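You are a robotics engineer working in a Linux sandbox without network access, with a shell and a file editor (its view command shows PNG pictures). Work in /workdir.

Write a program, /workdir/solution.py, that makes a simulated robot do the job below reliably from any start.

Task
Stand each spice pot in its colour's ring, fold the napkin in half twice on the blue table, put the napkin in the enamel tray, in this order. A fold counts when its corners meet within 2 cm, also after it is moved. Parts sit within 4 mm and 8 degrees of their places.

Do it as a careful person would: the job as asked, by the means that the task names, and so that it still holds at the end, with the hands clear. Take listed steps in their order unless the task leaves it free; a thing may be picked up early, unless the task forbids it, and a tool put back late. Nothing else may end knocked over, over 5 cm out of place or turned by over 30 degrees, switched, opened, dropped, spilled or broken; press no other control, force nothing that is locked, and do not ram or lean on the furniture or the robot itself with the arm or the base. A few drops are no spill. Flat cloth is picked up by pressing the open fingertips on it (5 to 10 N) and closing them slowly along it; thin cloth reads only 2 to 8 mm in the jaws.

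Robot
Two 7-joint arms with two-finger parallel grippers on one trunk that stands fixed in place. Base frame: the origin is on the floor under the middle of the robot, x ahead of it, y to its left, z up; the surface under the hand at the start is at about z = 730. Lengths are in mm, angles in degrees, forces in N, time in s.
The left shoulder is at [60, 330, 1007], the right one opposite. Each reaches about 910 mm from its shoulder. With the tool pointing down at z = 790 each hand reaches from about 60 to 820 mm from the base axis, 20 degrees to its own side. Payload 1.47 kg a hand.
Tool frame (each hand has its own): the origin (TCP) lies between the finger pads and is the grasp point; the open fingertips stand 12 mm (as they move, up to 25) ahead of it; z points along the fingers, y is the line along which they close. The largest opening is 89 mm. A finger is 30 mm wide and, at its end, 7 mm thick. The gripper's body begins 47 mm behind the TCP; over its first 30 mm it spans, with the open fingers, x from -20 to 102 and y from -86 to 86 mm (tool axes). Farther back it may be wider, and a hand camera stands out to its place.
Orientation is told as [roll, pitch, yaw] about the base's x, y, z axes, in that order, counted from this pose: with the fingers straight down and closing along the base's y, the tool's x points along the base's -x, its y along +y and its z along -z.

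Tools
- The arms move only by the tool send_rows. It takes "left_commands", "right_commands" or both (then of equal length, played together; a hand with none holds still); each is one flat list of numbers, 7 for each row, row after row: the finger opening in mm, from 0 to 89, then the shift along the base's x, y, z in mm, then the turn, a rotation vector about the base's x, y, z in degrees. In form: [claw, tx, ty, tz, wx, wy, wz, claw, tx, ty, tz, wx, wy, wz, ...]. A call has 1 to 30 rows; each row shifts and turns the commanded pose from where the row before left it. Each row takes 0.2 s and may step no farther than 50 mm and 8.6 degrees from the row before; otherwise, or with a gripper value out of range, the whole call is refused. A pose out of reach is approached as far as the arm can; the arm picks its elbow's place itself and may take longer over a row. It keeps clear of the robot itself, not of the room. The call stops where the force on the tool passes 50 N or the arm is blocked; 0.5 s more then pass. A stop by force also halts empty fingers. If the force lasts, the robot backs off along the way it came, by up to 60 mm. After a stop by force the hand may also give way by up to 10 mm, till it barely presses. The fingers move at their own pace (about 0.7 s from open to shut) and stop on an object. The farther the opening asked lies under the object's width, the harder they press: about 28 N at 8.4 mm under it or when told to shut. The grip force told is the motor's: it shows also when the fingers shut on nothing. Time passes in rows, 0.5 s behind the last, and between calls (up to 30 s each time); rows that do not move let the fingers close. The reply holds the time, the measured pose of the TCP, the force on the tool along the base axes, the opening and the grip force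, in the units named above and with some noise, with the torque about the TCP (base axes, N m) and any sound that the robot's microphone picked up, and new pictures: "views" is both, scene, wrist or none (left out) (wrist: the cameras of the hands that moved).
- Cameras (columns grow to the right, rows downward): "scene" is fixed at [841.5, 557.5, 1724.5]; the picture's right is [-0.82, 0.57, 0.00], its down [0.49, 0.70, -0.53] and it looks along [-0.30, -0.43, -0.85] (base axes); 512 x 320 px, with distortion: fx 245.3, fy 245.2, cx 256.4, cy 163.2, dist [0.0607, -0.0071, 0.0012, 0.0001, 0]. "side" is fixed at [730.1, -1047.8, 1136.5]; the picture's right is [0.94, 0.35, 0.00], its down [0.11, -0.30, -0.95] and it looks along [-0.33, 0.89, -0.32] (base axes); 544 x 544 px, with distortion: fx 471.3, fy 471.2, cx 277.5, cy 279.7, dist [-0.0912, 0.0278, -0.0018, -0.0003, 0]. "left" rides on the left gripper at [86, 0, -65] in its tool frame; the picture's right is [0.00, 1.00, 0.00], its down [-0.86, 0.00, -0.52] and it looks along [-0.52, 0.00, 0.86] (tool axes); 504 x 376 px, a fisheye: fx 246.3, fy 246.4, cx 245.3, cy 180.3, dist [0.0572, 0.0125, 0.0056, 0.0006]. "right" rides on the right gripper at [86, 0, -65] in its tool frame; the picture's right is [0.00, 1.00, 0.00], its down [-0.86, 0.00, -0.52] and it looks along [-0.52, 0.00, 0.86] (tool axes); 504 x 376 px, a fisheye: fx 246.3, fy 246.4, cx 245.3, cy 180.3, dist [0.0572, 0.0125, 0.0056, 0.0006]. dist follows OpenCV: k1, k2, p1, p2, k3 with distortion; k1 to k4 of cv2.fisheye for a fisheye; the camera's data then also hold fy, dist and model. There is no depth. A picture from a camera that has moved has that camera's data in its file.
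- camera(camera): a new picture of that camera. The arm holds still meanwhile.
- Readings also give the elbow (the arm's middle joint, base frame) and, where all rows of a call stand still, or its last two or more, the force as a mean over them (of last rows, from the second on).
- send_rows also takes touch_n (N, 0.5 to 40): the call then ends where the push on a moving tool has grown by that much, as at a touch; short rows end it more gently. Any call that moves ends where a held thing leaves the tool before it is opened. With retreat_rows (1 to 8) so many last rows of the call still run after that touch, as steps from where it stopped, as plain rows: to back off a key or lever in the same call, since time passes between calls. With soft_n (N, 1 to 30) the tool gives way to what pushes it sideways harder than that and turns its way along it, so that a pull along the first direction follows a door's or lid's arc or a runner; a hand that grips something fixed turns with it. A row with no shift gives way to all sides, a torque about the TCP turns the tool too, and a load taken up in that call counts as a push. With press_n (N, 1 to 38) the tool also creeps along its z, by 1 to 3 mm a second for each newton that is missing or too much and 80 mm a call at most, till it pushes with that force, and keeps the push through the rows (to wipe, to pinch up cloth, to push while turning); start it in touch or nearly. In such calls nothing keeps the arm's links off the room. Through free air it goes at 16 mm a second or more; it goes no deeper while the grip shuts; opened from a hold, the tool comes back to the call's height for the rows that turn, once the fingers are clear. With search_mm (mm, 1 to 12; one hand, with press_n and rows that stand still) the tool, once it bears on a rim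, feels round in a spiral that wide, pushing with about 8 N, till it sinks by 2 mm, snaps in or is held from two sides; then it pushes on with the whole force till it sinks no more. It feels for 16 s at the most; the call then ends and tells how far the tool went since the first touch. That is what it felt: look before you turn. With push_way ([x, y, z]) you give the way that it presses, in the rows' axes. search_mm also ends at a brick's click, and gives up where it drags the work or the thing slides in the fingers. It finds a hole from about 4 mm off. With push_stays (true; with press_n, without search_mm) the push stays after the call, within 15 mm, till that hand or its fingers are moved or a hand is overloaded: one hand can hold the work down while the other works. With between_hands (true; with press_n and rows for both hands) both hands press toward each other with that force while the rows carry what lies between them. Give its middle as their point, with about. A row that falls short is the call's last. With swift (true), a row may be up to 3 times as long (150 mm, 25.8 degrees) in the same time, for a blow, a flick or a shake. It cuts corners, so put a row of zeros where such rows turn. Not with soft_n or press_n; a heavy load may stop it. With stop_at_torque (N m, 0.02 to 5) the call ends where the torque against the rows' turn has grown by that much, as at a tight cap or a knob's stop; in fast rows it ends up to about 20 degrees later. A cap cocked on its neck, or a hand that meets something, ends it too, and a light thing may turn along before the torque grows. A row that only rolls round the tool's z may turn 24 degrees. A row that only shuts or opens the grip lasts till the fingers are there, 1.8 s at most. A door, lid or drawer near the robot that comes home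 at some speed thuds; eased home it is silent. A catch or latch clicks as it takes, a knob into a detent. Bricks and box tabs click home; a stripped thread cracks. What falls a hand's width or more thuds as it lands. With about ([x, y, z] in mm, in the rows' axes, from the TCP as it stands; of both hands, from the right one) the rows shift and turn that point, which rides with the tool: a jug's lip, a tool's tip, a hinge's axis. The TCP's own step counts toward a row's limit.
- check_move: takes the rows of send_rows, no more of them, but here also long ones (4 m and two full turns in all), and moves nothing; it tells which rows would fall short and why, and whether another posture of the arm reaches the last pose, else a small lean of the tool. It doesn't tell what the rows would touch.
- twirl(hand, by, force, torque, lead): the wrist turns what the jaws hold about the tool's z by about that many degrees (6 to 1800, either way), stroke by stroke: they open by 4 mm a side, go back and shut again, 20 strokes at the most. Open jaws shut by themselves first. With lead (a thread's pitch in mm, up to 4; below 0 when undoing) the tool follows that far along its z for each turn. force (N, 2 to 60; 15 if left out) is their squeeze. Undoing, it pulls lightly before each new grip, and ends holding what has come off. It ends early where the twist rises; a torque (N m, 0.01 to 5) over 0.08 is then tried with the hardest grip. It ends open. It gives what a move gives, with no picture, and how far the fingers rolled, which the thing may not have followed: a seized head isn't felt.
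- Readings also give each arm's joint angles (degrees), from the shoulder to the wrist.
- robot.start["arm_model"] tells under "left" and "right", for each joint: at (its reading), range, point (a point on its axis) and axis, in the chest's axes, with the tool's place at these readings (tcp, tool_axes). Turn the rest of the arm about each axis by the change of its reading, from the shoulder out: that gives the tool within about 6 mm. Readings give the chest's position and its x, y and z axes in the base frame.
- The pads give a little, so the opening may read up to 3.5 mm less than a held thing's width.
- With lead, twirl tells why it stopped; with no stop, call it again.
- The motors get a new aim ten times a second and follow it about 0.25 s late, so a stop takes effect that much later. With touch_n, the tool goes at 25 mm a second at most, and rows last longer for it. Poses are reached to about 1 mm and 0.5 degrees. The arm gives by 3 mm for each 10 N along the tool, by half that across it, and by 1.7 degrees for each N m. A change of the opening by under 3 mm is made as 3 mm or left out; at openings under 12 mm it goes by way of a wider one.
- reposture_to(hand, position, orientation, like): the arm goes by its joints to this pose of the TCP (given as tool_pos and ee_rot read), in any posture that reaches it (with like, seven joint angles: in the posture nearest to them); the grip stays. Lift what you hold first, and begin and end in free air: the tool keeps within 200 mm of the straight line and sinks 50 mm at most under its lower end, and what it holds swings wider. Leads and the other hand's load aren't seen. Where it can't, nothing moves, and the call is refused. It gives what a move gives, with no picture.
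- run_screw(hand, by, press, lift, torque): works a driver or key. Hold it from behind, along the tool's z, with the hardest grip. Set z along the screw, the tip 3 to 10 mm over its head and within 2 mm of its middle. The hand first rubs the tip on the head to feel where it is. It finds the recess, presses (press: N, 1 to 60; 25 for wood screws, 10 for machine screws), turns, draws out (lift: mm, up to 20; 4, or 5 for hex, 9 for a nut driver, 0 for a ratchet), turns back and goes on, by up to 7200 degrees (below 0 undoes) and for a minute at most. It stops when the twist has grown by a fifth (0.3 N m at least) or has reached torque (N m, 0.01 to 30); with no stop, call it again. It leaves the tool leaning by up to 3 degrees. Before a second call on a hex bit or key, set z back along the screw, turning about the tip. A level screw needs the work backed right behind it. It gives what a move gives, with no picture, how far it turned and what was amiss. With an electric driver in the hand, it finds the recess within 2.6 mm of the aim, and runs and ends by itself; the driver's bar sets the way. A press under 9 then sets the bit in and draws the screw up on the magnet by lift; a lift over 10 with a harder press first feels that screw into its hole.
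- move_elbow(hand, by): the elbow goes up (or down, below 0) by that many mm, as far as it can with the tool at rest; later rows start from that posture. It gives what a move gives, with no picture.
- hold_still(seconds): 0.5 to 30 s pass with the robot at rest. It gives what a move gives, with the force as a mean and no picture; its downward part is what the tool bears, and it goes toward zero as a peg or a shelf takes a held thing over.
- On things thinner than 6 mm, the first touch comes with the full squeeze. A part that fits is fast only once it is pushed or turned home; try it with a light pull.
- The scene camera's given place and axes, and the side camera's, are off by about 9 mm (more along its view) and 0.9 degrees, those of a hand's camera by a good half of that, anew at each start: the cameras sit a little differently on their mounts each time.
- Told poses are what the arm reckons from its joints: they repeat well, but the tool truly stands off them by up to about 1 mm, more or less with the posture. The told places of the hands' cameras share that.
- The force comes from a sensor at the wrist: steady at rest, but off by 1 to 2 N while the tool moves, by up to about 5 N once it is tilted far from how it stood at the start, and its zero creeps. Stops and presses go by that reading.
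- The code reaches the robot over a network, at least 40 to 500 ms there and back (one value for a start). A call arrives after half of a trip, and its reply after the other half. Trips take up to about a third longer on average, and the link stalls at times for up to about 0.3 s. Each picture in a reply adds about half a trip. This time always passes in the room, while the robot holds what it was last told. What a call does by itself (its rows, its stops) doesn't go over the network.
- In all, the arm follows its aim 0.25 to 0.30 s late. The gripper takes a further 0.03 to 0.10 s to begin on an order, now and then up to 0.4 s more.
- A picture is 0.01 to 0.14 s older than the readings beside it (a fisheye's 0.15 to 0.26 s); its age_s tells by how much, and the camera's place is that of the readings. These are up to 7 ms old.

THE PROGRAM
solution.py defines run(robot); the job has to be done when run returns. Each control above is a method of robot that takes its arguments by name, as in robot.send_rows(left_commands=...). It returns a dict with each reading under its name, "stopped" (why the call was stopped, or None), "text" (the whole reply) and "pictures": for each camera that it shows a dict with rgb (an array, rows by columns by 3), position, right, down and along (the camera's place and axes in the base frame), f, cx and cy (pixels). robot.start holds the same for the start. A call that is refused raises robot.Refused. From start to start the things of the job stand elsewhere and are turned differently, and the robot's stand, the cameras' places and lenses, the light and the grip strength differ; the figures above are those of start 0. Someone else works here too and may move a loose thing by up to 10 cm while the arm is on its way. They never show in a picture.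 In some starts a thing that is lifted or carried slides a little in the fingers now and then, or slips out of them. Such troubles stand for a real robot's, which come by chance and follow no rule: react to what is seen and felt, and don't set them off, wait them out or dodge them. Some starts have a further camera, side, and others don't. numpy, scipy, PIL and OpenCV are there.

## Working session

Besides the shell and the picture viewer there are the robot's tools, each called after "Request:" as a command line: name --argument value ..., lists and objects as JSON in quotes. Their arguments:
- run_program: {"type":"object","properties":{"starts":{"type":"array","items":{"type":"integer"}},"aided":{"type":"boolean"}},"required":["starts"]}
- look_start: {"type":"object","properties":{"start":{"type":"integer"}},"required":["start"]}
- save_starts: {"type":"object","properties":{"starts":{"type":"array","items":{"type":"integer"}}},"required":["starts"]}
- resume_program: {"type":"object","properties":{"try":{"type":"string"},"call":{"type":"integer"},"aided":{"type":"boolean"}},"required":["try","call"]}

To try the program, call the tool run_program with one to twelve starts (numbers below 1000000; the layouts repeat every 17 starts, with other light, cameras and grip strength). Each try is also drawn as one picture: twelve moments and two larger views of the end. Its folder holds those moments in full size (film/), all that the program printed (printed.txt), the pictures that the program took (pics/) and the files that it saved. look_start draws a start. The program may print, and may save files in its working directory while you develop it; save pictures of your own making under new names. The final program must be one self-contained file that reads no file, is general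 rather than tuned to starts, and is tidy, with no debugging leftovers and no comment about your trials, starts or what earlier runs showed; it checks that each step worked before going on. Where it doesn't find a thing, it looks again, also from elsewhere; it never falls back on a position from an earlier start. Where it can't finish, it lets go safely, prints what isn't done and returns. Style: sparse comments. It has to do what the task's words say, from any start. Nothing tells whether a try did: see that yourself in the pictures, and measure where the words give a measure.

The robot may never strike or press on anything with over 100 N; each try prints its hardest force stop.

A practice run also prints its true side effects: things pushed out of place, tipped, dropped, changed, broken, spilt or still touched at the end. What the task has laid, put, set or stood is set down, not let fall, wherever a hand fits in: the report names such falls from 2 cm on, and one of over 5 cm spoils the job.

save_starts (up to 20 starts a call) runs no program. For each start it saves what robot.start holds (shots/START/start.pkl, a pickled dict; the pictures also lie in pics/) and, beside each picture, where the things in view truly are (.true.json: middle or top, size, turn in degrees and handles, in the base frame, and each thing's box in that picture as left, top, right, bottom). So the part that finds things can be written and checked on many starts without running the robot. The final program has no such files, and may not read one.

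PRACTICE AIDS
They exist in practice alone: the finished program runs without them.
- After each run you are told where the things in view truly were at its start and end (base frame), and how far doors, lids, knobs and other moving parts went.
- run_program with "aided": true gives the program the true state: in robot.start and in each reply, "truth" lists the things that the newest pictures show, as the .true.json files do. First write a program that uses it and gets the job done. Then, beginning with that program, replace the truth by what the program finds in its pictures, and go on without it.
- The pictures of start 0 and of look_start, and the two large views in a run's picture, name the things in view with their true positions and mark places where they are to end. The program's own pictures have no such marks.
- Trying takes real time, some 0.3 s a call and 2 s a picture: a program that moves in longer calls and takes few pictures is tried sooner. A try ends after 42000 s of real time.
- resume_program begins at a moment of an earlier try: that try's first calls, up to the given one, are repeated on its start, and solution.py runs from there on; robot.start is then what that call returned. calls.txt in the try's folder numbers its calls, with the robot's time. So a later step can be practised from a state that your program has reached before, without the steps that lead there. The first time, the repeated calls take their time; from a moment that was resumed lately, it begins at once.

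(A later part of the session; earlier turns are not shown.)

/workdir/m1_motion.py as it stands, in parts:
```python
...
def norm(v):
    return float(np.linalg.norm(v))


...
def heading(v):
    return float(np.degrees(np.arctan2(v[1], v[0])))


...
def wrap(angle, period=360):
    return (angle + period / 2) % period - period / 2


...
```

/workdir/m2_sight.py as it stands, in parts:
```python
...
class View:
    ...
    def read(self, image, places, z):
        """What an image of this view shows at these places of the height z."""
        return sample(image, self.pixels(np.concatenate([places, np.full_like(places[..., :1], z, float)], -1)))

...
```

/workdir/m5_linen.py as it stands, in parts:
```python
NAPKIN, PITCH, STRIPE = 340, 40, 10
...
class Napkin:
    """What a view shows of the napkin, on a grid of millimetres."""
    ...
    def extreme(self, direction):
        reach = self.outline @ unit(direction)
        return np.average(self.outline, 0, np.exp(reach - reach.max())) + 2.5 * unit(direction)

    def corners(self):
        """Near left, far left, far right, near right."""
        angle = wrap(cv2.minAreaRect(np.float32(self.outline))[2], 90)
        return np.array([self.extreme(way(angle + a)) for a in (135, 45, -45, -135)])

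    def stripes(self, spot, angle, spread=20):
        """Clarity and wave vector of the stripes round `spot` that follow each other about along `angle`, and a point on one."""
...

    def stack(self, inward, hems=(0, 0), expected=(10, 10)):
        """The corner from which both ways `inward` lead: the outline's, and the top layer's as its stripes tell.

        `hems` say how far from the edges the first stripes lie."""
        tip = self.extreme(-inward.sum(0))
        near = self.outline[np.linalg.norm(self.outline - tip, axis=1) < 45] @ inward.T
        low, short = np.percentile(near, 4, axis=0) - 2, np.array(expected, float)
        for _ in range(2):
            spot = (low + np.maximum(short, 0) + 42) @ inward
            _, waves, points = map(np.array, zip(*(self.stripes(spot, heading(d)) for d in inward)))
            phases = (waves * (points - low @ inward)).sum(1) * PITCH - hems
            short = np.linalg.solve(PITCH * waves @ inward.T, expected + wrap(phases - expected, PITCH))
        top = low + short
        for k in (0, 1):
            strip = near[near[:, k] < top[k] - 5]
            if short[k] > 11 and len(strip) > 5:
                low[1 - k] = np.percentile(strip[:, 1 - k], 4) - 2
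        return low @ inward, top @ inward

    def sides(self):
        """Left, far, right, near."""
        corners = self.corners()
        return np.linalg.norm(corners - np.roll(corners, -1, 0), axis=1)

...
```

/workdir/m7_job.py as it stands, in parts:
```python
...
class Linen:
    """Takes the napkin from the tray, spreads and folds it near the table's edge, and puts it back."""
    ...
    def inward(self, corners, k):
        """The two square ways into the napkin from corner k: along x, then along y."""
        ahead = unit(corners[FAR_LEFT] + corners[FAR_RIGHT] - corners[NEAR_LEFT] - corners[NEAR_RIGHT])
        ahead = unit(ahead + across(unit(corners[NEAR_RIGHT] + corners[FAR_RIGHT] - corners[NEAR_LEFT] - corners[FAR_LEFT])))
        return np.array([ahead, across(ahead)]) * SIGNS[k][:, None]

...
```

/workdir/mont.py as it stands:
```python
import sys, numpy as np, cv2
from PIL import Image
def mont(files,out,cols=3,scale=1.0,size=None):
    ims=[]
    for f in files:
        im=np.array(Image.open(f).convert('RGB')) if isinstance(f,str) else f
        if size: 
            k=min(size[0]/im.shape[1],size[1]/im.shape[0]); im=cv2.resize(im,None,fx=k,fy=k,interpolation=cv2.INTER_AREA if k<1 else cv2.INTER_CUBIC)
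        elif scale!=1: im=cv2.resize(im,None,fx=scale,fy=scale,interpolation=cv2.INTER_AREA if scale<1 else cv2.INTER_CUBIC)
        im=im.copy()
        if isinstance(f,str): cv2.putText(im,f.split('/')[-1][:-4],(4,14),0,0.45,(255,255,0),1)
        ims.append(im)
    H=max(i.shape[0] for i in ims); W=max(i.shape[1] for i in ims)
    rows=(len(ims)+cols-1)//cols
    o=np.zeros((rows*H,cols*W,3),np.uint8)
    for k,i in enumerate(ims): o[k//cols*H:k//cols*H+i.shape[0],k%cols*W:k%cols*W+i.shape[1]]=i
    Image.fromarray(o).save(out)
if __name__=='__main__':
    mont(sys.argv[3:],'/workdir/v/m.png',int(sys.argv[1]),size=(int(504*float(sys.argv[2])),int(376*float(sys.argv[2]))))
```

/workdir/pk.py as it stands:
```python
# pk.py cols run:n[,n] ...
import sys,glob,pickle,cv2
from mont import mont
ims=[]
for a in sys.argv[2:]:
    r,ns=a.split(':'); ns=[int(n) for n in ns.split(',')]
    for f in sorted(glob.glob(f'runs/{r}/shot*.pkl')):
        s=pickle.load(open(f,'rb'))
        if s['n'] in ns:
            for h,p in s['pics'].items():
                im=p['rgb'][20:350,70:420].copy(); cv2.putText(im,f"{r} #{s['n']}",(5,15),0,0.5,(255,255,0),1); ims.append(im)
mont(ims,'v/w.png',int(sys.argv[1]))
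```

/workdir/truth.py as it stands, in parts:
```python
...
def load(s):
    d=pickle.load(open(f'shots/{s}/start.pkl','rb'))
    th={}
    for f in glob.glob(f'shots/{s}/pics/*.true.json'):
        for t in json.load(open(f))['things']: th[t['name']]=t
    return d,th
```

View /workdir/v/m.png

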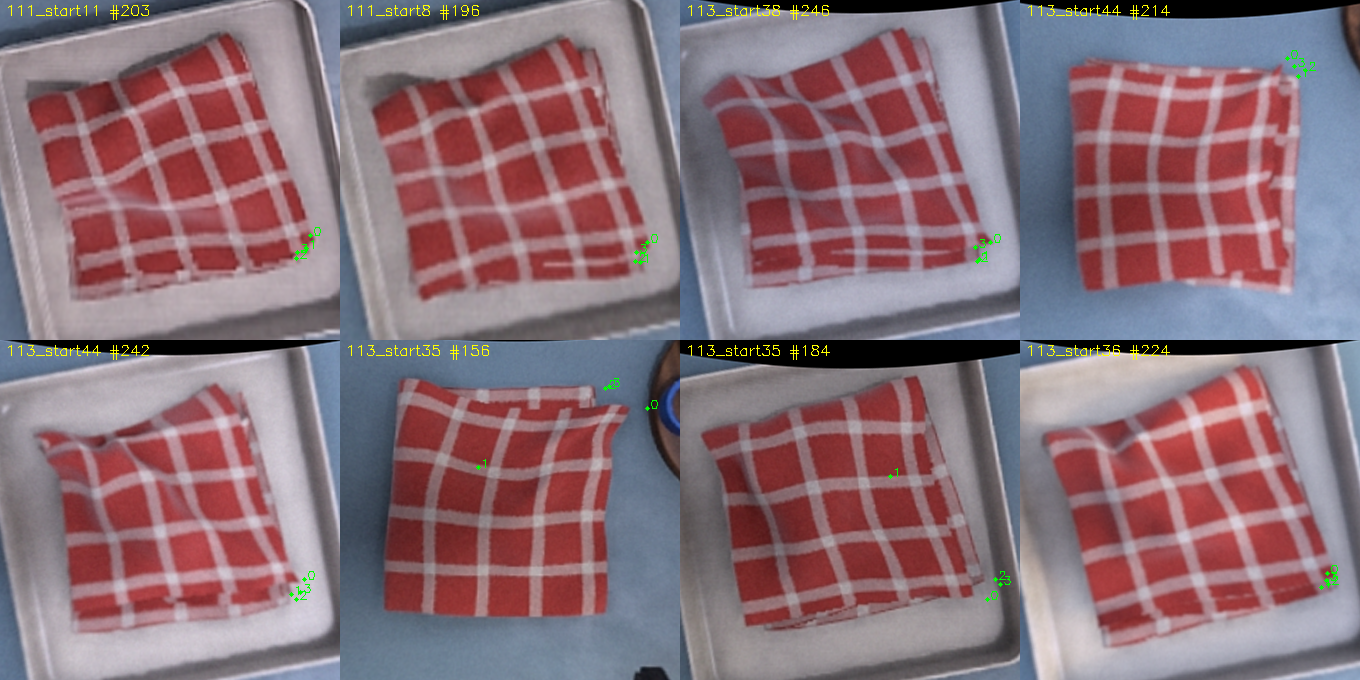

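```bash
cd /workdir && cp m5_linen.py m5_v4.bak && python - <<'E'
s=open('m5_linen.py').read()
a=s.index('    def stack('); b=s.index('    def sides(')
s=s[:a]+'''    def top_corner(self, inward, hems):
        """Follows the top layer's checks into the corner from which both ways `inward` lead.

        `hems` say how far from the edges the first stripes lie. Gives that layer's corner, and the share of its border that misfits."""
        tip = self.extreme(-inward.sum(0))
        spot = tip + 62 * inward.sum(0)
        near = ndi.binary_erosion(self.mask, iterations=2) & (np.linalg.norm(self.places - tip, axis=-1) < 125)
        places, red = self.places[near][::5], self.red[near][::5]
        red = np.interp(red, np.percentile(red, [15, 85]), [0, 1])
        _, waves, points = map(np.array, zip(*(self.stripes(spot, heading(d)) for d in inward)))

        def weave(places, bend):
            a, b = ((places - spot) / 45).T
            return (PITCH * (places @ waves.T - (waves * points).sum(1)) + hems
                    + np.stack([a ** 0, a, b, a * a, a * b, b * b], -1) @ bend.reshape(6, 2))

        def misfit(bend):
            beside = np.abs(wrap(weave(places, bend) - hems, PITCH)) - STRIPE / 2 - 0.7
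            return (0.5 + 0.5 * np.tanh(beside / 2.5)).prod(1) - red

        bend = np.zeros(12)
        for margin in (38, 28, 18, 10, 4, 4):
            bend[:2] -= PITCH * np.round((weave(tip, bend) + 10) / PITCH)
            used = (weave(places, bend).min(1) > margin) & (weave(places, bend).max(1) < 76 + margin)
            bend = least_squares(lambda b: np.r_[misfit(b)[used], 0.3 * b[2:]], bend).x
        top = least_squares(lambda p: weave(p, bend) - 8, tip + 15 * inward.sum(0)).x - np.linalg.solve(PITCH * waves, [8, 8])
        return top, max((np.abs(misfit(bend)[used & (depth < 38)]) > 0.5).mean() for depth in weave(places, bend).T)

    def parting(self, inward, hems):
        """How far the layers' corners that show lie from the top layer's."""
        top, misfit = self.top_corner(inward, hems)
        tips = np.array([self.extreme(-np.array(mix) @ inward) for mix in ([1, 1], [1, 1.6], [1.6, 1])])
        tips = tips[np.linalg.norm(tips - tips[0], axis=1) < 35]
        self.dbg = top, misfit, tips
        return np.linalg.norm(tips - top, axis=1).max() if misfit < 0.07 else PITCH

'''+s[b:]
open('m5_linen.py','w').write(s)
E
cat > t24.py <<'E'
from ds import *
import sys
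D=pickle.load(open('v/stacks.pkl','rb')); L=Linen.__new__(Linen); H=10+5*SIGNS*[1,-1]
for kind in('half','quarter','tray'):
  for (name,n),d in D.items():
    if d['kind']!=kind or (name,n) in[('112_start1003',432),('112_start1003',545),('112_start1013',352)] or name<sys.argv[1]: continue
    nap=Napkin.__new__(Napkin); nap.__dict__.update(d['nap']); C=d['C']; nap.outline=np.float64(nap.outline)
    if not nap.whole: continue
    for k,h,c,o in {'half':[(1,H[1],1,[0]),(2,H[2],2,[3])],'quarter':[(2,H[0],0,[1,2,3])],'tray':[(3,H[0],0,[1,2,3])]}[kind]:
        w=L.inward(nap.corners(),k); m=nap.parting(w,h); top,bad,tp=nap.dbg
        true=max(norm(C[c]-C[j]) for j in o)
        if kind!='half' or abs(m-true)>5 and max(m,true)>14: print(kind[0],name[2:3]+name[9:],n,round(true),round(m),np.linalg.norm(tp-top,axis=1).round(),np.round(w@(top-C[c,:2])),round(100*bad))
E
python t24.py 0 | sed 's/  */ /g; s/\. / /g; s/\.\]/]/g; s/\[ /[/g'
```

```text
h 341 168 14 5 [3 3 5] [-3 -9] 0
h 343 151 24 35 [33 35 33] [1 38] 0
h 345 146 19 36 [30 28 36] [39 -6] 0
q 21003 415 114 40 [53 51 53] [12 -70] 24
q 21003 571 18 34 [34 33 34] [32 -1] 0
q 21010 322 15 6 [5 5 6] [-5 -5] 0
q 21012 327 37 40 [14 15 14] [-6 -42] 19
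q 21013 332 45 28 [27 28 26] [11 5] 0
q 21013 548 14 7 [5 3 7] [-5 -4] 1
q 334 170 14 7 [5 5 7] [-3 -6] 0
q 335 156 132 6 [4 6 4] [-4 1] 1
q 336 196 15 4 [3 2 4] [-3 -11] 0
q 337 196 12 4 [2 4 1] [-9 -7] 2
q 338 218 20 35 [33 32 35] [39 -6] 0
q 339 156 12 10 [4 10 7] [2 -6] 0
q 340 156 9 3 [1 3 3] [-0 -5] 0
q 341 193 20 5 [3 3 5] [-3 -4] 0
q 342 155 9 4 [1 4 3] [-3 -4] 0
q 343 283 10 9 [7 9 3] [-3 -2] 0
q 344 214 17 35 [31 29 35] [34 3] 0
q 345 172 10 8 [7 8 7] [-6 -7] 0
t 111 203 20 40 [4 2 7] [1 -1] 18
t 12 211 10 7 [5 4 7] [-7 -4] 0
t 14 215 53 40 [47 46 49] [-1 39] 16
t 18 196 17 26 [8 1 26] [-2 -2] 1
t 21010 350 19 14 [5 6 14] [-4 -2] 0
t 21012 355 39 40 [12 14 11] [-45 15] 22
t 21013 576 13 2 [1 2 2] [-1 -4] 1
t 335 184 115 3 [2 3 3] [-3 -3] 0
t 336 224 11 35 [35 34] [43 41] 0
t 337 224 9 6 [4 3 6] [-7 -6] 1
t 338 246 18 5 [1 3 5] [-4 -0] 1
t 339 184 10 4 [3 4 1] [-6 -0] 0
t 341 221 13 5 [4 5 4] [-3 -2] 0
t 343 311 14 7 [1 2 7] [-2 -2] 0
t 344 242 16 16 [3 3 16] [-3 -1] 0
t 345 200 15 6 [5 6 5] [-7 -3] 0
```

```bash
cd /workdir && python - <<'E'
s=open('m5_linen.py').read()
a=s.index('    def top_corner('); b=s.index('    def sides(')
s=s[:a]+'''    def parting(self, inward, hems):
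        """How far lower layers stand out beyond the top layer's corner, from which both ways `inward` lead.

        The top layer's checks are followed into the corner; `hems` say how far from its edges the first stripes lie."""
        tip = self.extreme(-inward.sum(0))
        spot, rim = tip + 62 * inward.sum(0), self.outline[np.linalg.norm(self.outline - tip, axis=1) < 30]
        near = ndi.binary_erosion(self.mask, iterations=2) & (np.linalg.norm(self.places - tip, axis=-1) < 125)
        places, red = self.places[near][::5], self.red[near][::5]
        red = np.interp(red, np.percentile(red, [15, 85]), [0, 1])
        _, waves, points = map(np.array, zip(*(self.stripes(spot, heading(d)) for d in inward)))

        def weave(places, bend):
            a, b = ((places - spot) / 45).T
            return (PITCH * (places @ waves.T - (waves * points).sum(1)) + hems
                    + np.stack([a ** 0, a, b, a * a, a * b, b * b], -1) @ bend.reshape(6, 2))

        def misfit(bend):
            beside = np.abs(wrap(weave(places, bend) - hems, PITCH)) - STRIPE / 2 - 0.7
            return (0.5 + 0.5 * np.tanh(beside / 2.5)).prod(1) - red

        bend = np.zeros(12)
        for margin in (38, 28, 18, 10, 4, 4):
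            bend[:2] -= PITCH * np.round((weave(rim, bend).min(0) + 12) / PITCH)
            used = (weave(places, bend).min(1) > margin) & (weave(places, bend).max(1) < 76 + margin)
            bend = least_squares(lambda b: np.r_[misfit(b)[used], 0.3 * b], bend).x
        wrong = used & (np.abs(misfit(bend)) > 0.5)
        broken = max((wrong & border).sum() / max((used & border).sum(), 1) for border in weave(places, bend).T < 38)
        print("   ## parting", -weave(rim, bend).min(0), round(100 * broken))
        return PITCH if broken > 0.07 else norm(np.minimum(weave(rim, bend).min(0), 0))

'''+s[b:]
s=s.replace("np.r_[misfit(b)[used], 0.3 * b]","np.r_[misfit(b)[used], 0.3 * b[2:]]")
open('m5_linen.py','w').write(s)
s=open('t24.py').read()
s=s[:s.index("        w=L.inward")]+'''        true=max(norm(C[c]-C[j]) for j in o)
        if k!=2 or kind!='half': print(kind[0],name[2:3]+name[9:],n,round(true),end=' '); nap.parting(L.inward(nap.corners(),k),h)
'''
open('t24.py','w').write(s)
E
python t24.py 0 | sed 's/## parting//; s/  */ /g; s/\.[0-9]//g; s/\. / /g; s/\[ /[/g' | paste - - - 
```

```text
h 21003 380 18 [1 15 ] 0	h 21010 287 16 [1 14] 0	h 21012 292 25 [26 -1] 0
h 21013 303 14 [-0 13] 0	h 21013 515 16 [1 12] 0	h 334 146 17 [0 16] 0
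h 335 132 36 [15 0] 19	h 336 168 6 [0 3] 0	h 337 168 14 [0 10] 0
h 338 196 21 [1 18] 0	h 339 134 11 [-0 7] 0	h 340 132 12 [-0 8] 0
h 341 168 15 [-1 11] 1	h 342 131 18 [1 15] 0	h 343 151 24 [21 -0] 0
h 343 258 12 [1 8] 0	h 344 190 20 [3 21] 3	h 345 146 19 [0 12] 0
q 21003 415 114 [37 13] 14	q 21003 571 18 [-0 17] 0	q 21010 322 15 [2 1] 0
q 21012 327 37 [12 -5] 19	q 21013 332 45 [2 8] 7	q 21013 548 14 [12 2] 1
q 334 170 14 [5 -1] 0	q 335 156 132 [15 2] 1	q 336 196 15 [6 7] 0
q 337 196 12 [3 5] 2	q 338 218 20 [2 13] 0	q 339 156 12 [7 5] 0
q 340 156 9 [2 6] 0	q 341 193 20 [2 1] 0	q 342 155 9 [3 3] 0
q 343 283 10 [1 10 ] 0	q 344 214 17 [0 17] 0	q 345 172 10 [2 2] 0
t 111 203 20 [7 0] 18	t 12 211 10 [6 0] 0	t 14 215 53 [45 24] 16
t 18 196 17 [23 0] 1	t 21010 350 19 [9 1] 0	t 21012 355 39 [-6 22 ] 22
t 21013 576 13 [9 3] 1	t 335 184 115 [0 11] 0	t 336 224 11 [28 24] 0
t 337 224 9 [6 1] 1	t 338 246 18 [15 2] 1	t 339 184 10 [6 6] 0
t 341 221 13 [3 1] 0	t 343 311 14 [11 0] 0	t 344 242 16 [16 0] 0
t 345 200 15 [7 1] 0		
```

```bash
cd /workdir && grep camera runs/113_start39/log.txt | tail -10 | cut -d' ' -f1 | tr '\n' ' '; grep camera runs/111_start5/log.txt | tail -2 | cut -d' ' -f1 | tr '\n' ' ';  grep camera runs/111_start6/log.txt | tail -2 | cut -d' ' -f1 | tr '\n' ' '; tail -2 runs/111_start5/log.txt runs/111_start6/log.txt; grep -B42 "TROUBLE the fingers did not" runs/113_start41/log.txt | cut -c1-130 | head -24
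```

```text
113 134 144 156 158 168 170 184 186 196 45 55 43 53 71 send  1s t122  |l [635 289 880] y-90 F[0 0 0] gap49.5 g0
72 send  2s t124  |l [636 289 880] y-90 F[0 0 0] gap87.8 g0
73 send  1s t124  |l [635 289 890] y-90 F[0 0 0] gap87.8 g0
74 repo  3s t127  |l [ 562  163 1061] y-180 F[0 0 0] gap87.8 g0 q[18 10  0 89  0 81 18] e298
75 camera {'camera': 'left'}
   ## napkin 0.8 True [[343, 311], [628, 314], [630, -15], [347, -5]]
   NAP  #75 [[354, 320, 758], [591, 311, 736], [593, 6, 731], [343, -5, 731]] 0.85 759.0 d [238, 305, 250, 326, 395, 401]
76 repo  5s t131  |l [517 432 904] y90 F[0 0 0] gap87.8 g0 q[  -5    4   -8  123    1   53 -103] e343
77 camera {'camera': 'left'}
   ## tray fit 0.44
78 repo  5s t134  |l [ 490  432 1025] y180 F[0 0 0] gap87.8 g0 q[-12  -7  -1 115   0  72 -13] e334
79 camera {'camera': 'left'}
   ## tray fit 0.68
   ## tray [400.6 431.9] -179.80109102410594
80 repo  5s t137  |l [517 432 904] y90 F[0 0 0] gap87.8 g0 q[ -10    4   -2  123    0   53 -102] e345
81 camera {'camera': 'left'}
   ## tray fit 0.44
82 repo  3s t140  |l [ 490  432 1024] y-180 F[0 0 0] gap87.8 g0 q[-11  -7  -2 115   0  72 -13] e335
83 camera {'camera': 'left'}
   ## tray fit 0.69
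   ## tray [401.1 431.6] -179.92439264075423
84 repo  3s t143  |l [517 432 904] y90 F[0 0 0] gap87.8 g0 q[  -9    4   -3  123    0   53 -102] e345
85 camera {'camera': 'left'}
   ## tray fit 0.44tail: option used in invalid context -- 2
```

```bash
cd /workdir && sed -i "s/im=p\['rgb'\]\[20:350,70:420\].copy()/im=(p['rgb'] if os.environ.get('F') else p['rgb'][20:350,70:420]).copy()/; s/^import sys,glob/import os,sys,glob/" pk.py; F=1 python pk.py 3 113_start39:144 113_start41:75,77; grep -A14 "TROUBLE the fingers did not" runs/113_start41/log.txt | cut -c1-130 | grep "##"; grep -h "tray fit" runs/113*/log.txt | awk '{print $4}' | sort | uniq -c | awk '{printf "%s:%s ",$2,$1}'
```

```text
   ## TROUBLE the fingers did not get round the tray's wall
   ## napkin 0.79 True [[344, 310], [628, 313], [629, -16], [345, -5]]
   ## tray fit 0.45
   ## tray fit 0.64
   ## tray [401.  431.4] -179.87287982211103
0.43:1 0.44:6 0.45:1 0.47:1 0.57:1 0.59:2 0.6:1 0.62:1 0.63:1 0.64:1 0.65:1 0.66:3 0.67:3 0.68:3 0.69:3 0.7:3 0.73:2 0.74:2 0.75:1 0.76:2 0.77:1 0.78:2 0.8:1 0.81:4 0.82:4 0.83:9 0.84:8 0.85:6 0.86:3 0.87:2 0.88:1 0.89:1 0.9:1 0.91:4 0.92:1 0.93:1 0.94:1 0.95:7 0.96:15 0.97:4 0.98:1 
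```

View /workdir/v/w.png

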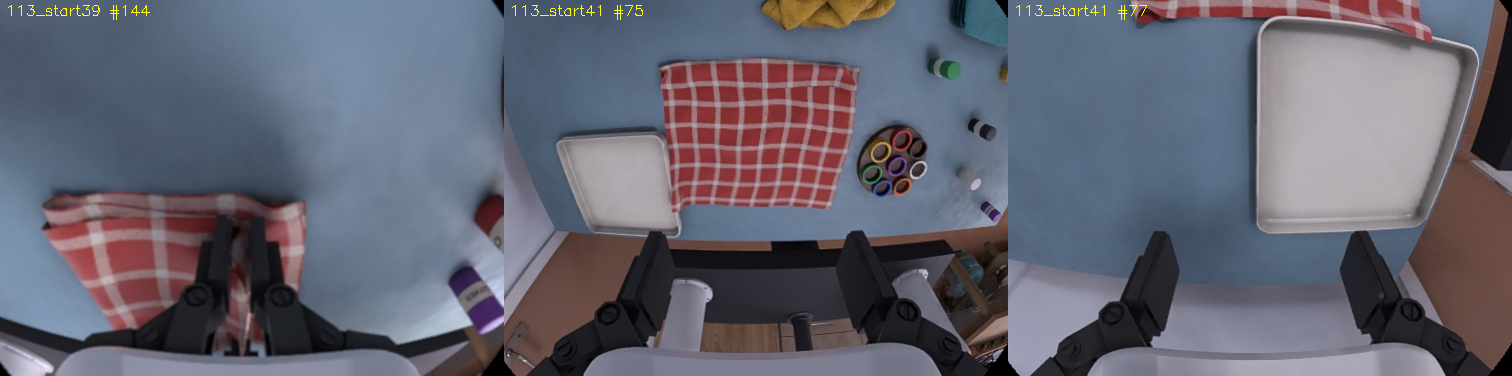

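```bash
cd /workdir && grep -E "## (---|pot|between|TROUBLE|located|hint|seated|depth)" runs/112_start1003/log.txt | sed 's/   ## //; s/  */ /g' | cut -c1-70 | paste - - | head -40; grep -h "## between" runs/112*/log.txt | awk '{printf "%s/%s ",$3,$4}'
```

```text
--- purple	pot purple 0.8 [ 364.1 -483.2 758. ] 0.44 -26.913015373169845 0
between 0.5 3.2	depth 1.2999999999999545
seated 0.96 2.2	--- black
pot black 0.81 [ 611. -325.8 758. ] 0.39 -74.61365288462848 0	between 0.38 4.1
depth 0.20000000000004547	seated 0.7 1.2
--- blue	pot blue 0.87 [ 635. -498.2 758. ] 0.47 -61.227127035609655 0
between 0.48 0.2	depth 1.2000000000000455
seated 1.0 1.6	--- green
pot green 0.81 [ 519.5 -386.6 758. ] 0.44 -7.138177888654246 0	between 0.54 3.9
depth 0.7999999999999545	seated 0.98 0.7
--- red	pot red 0.78 [ 518.9 -535. 758. ] 0.44 -24.294335829316864 0
between 0.48 3.3	depth 1.2999999999999545
seated 0.98 2.7	--- orange
pot orange 0.77 [ 624.8 -444.9 758. ] 0.47 -41.490398803554434 0	between 0.52 3.5
depth -0.10000000000002274	seated 0.88 2.4
--- white	pot white 0.84 [ 768.8 -472.3 758. ] 0.44 -11.28752950792185 10
between 0.26 6.1	pot white 0.82 [ 769.3 -472.7 758. ] 0.43 -11.35982115239672 10
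between 0.26 7.2	pot white 0.81 [ 769.6 -472.8 758. ] 0.42 -11.348173487727863 10
between 0.27 5.9	pot white 0.82 [ 769.4 -472.4 758. ] 0.43 -11.358351005752832 10
between 0.26 6.7	TROUBLE the white pot could not be picked up
--- white	located white 0.75 [ 770.7 -472.1 758. ] [0.0, 0.0, 1.0] 2
pot white 0.84 [ 769.1 -473. 758. ] 0.44 -11.301769299884104 10	between 0.28 6.2
pot white 0.8 [ 769.1 -472.7 758. ] 0.44 -11.365320149804067 10	between 0.24 6.0
pot white 0.82 [ 769. -473.2 758. ] 0.44 -11.36196001126978 10	between 0.25 5.9
pot white 0.81 [ 768.8 -473.1 758. ] 0.44 -11.375379771557972 10	between 0.28 6.5
TROUBLE the white pot could not be picked up	--- white
located white 0.74 [ 769.9 -473.3 758. ] [0.0, 0.0, 1.0] 2	pot white 0.81 [ 769.2 -473.1 758. ] 0.44 -11.412437986855295 10
between 0.26 5.2	depth 11.799999999999955
seated 0.71 0.7	--- yellow
pot yellow 0.78 [ 613.3 -380.1 758. ] 0.43 -5.104813139714193 0	between 0.5 2.6
depth 1.5	seated 0.99 1.4
TROUBLE a pinch caught no cloth	TROUBLE the first fold's corners do not meet
TROUBLE the napkin slipped from the fingers	
0.5/3.2 0.38/4.1 0.48/0.2 0.54/3.9 0.48/3.3 0.52/3.5 0.26/6.1 0.26/7.2 0.27/5.9 0.26/6.7 0.28/6.2 0.24/6.0 0.25/5.9 0.28/6.5 0.26/5.2 0.5/2.6 0.79/1.0 0.82/1.8 0.85/1.4 0.82/1.1 0.8/1.7 0.73/1.8 0.23/1.6 0.75/1.0 0.82/1.4 0.71/1.1 0.86/1.0 0.87/0.8 0.81/1.3 0.77/1.3 0.37/2.0 0.78/0.7 0.86/0.1 0.9/0.8 0.79/0.4 0.85/1.1 0.76/1.7 0.72/1.2 0.31/1.4 0.78/1.5 
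```

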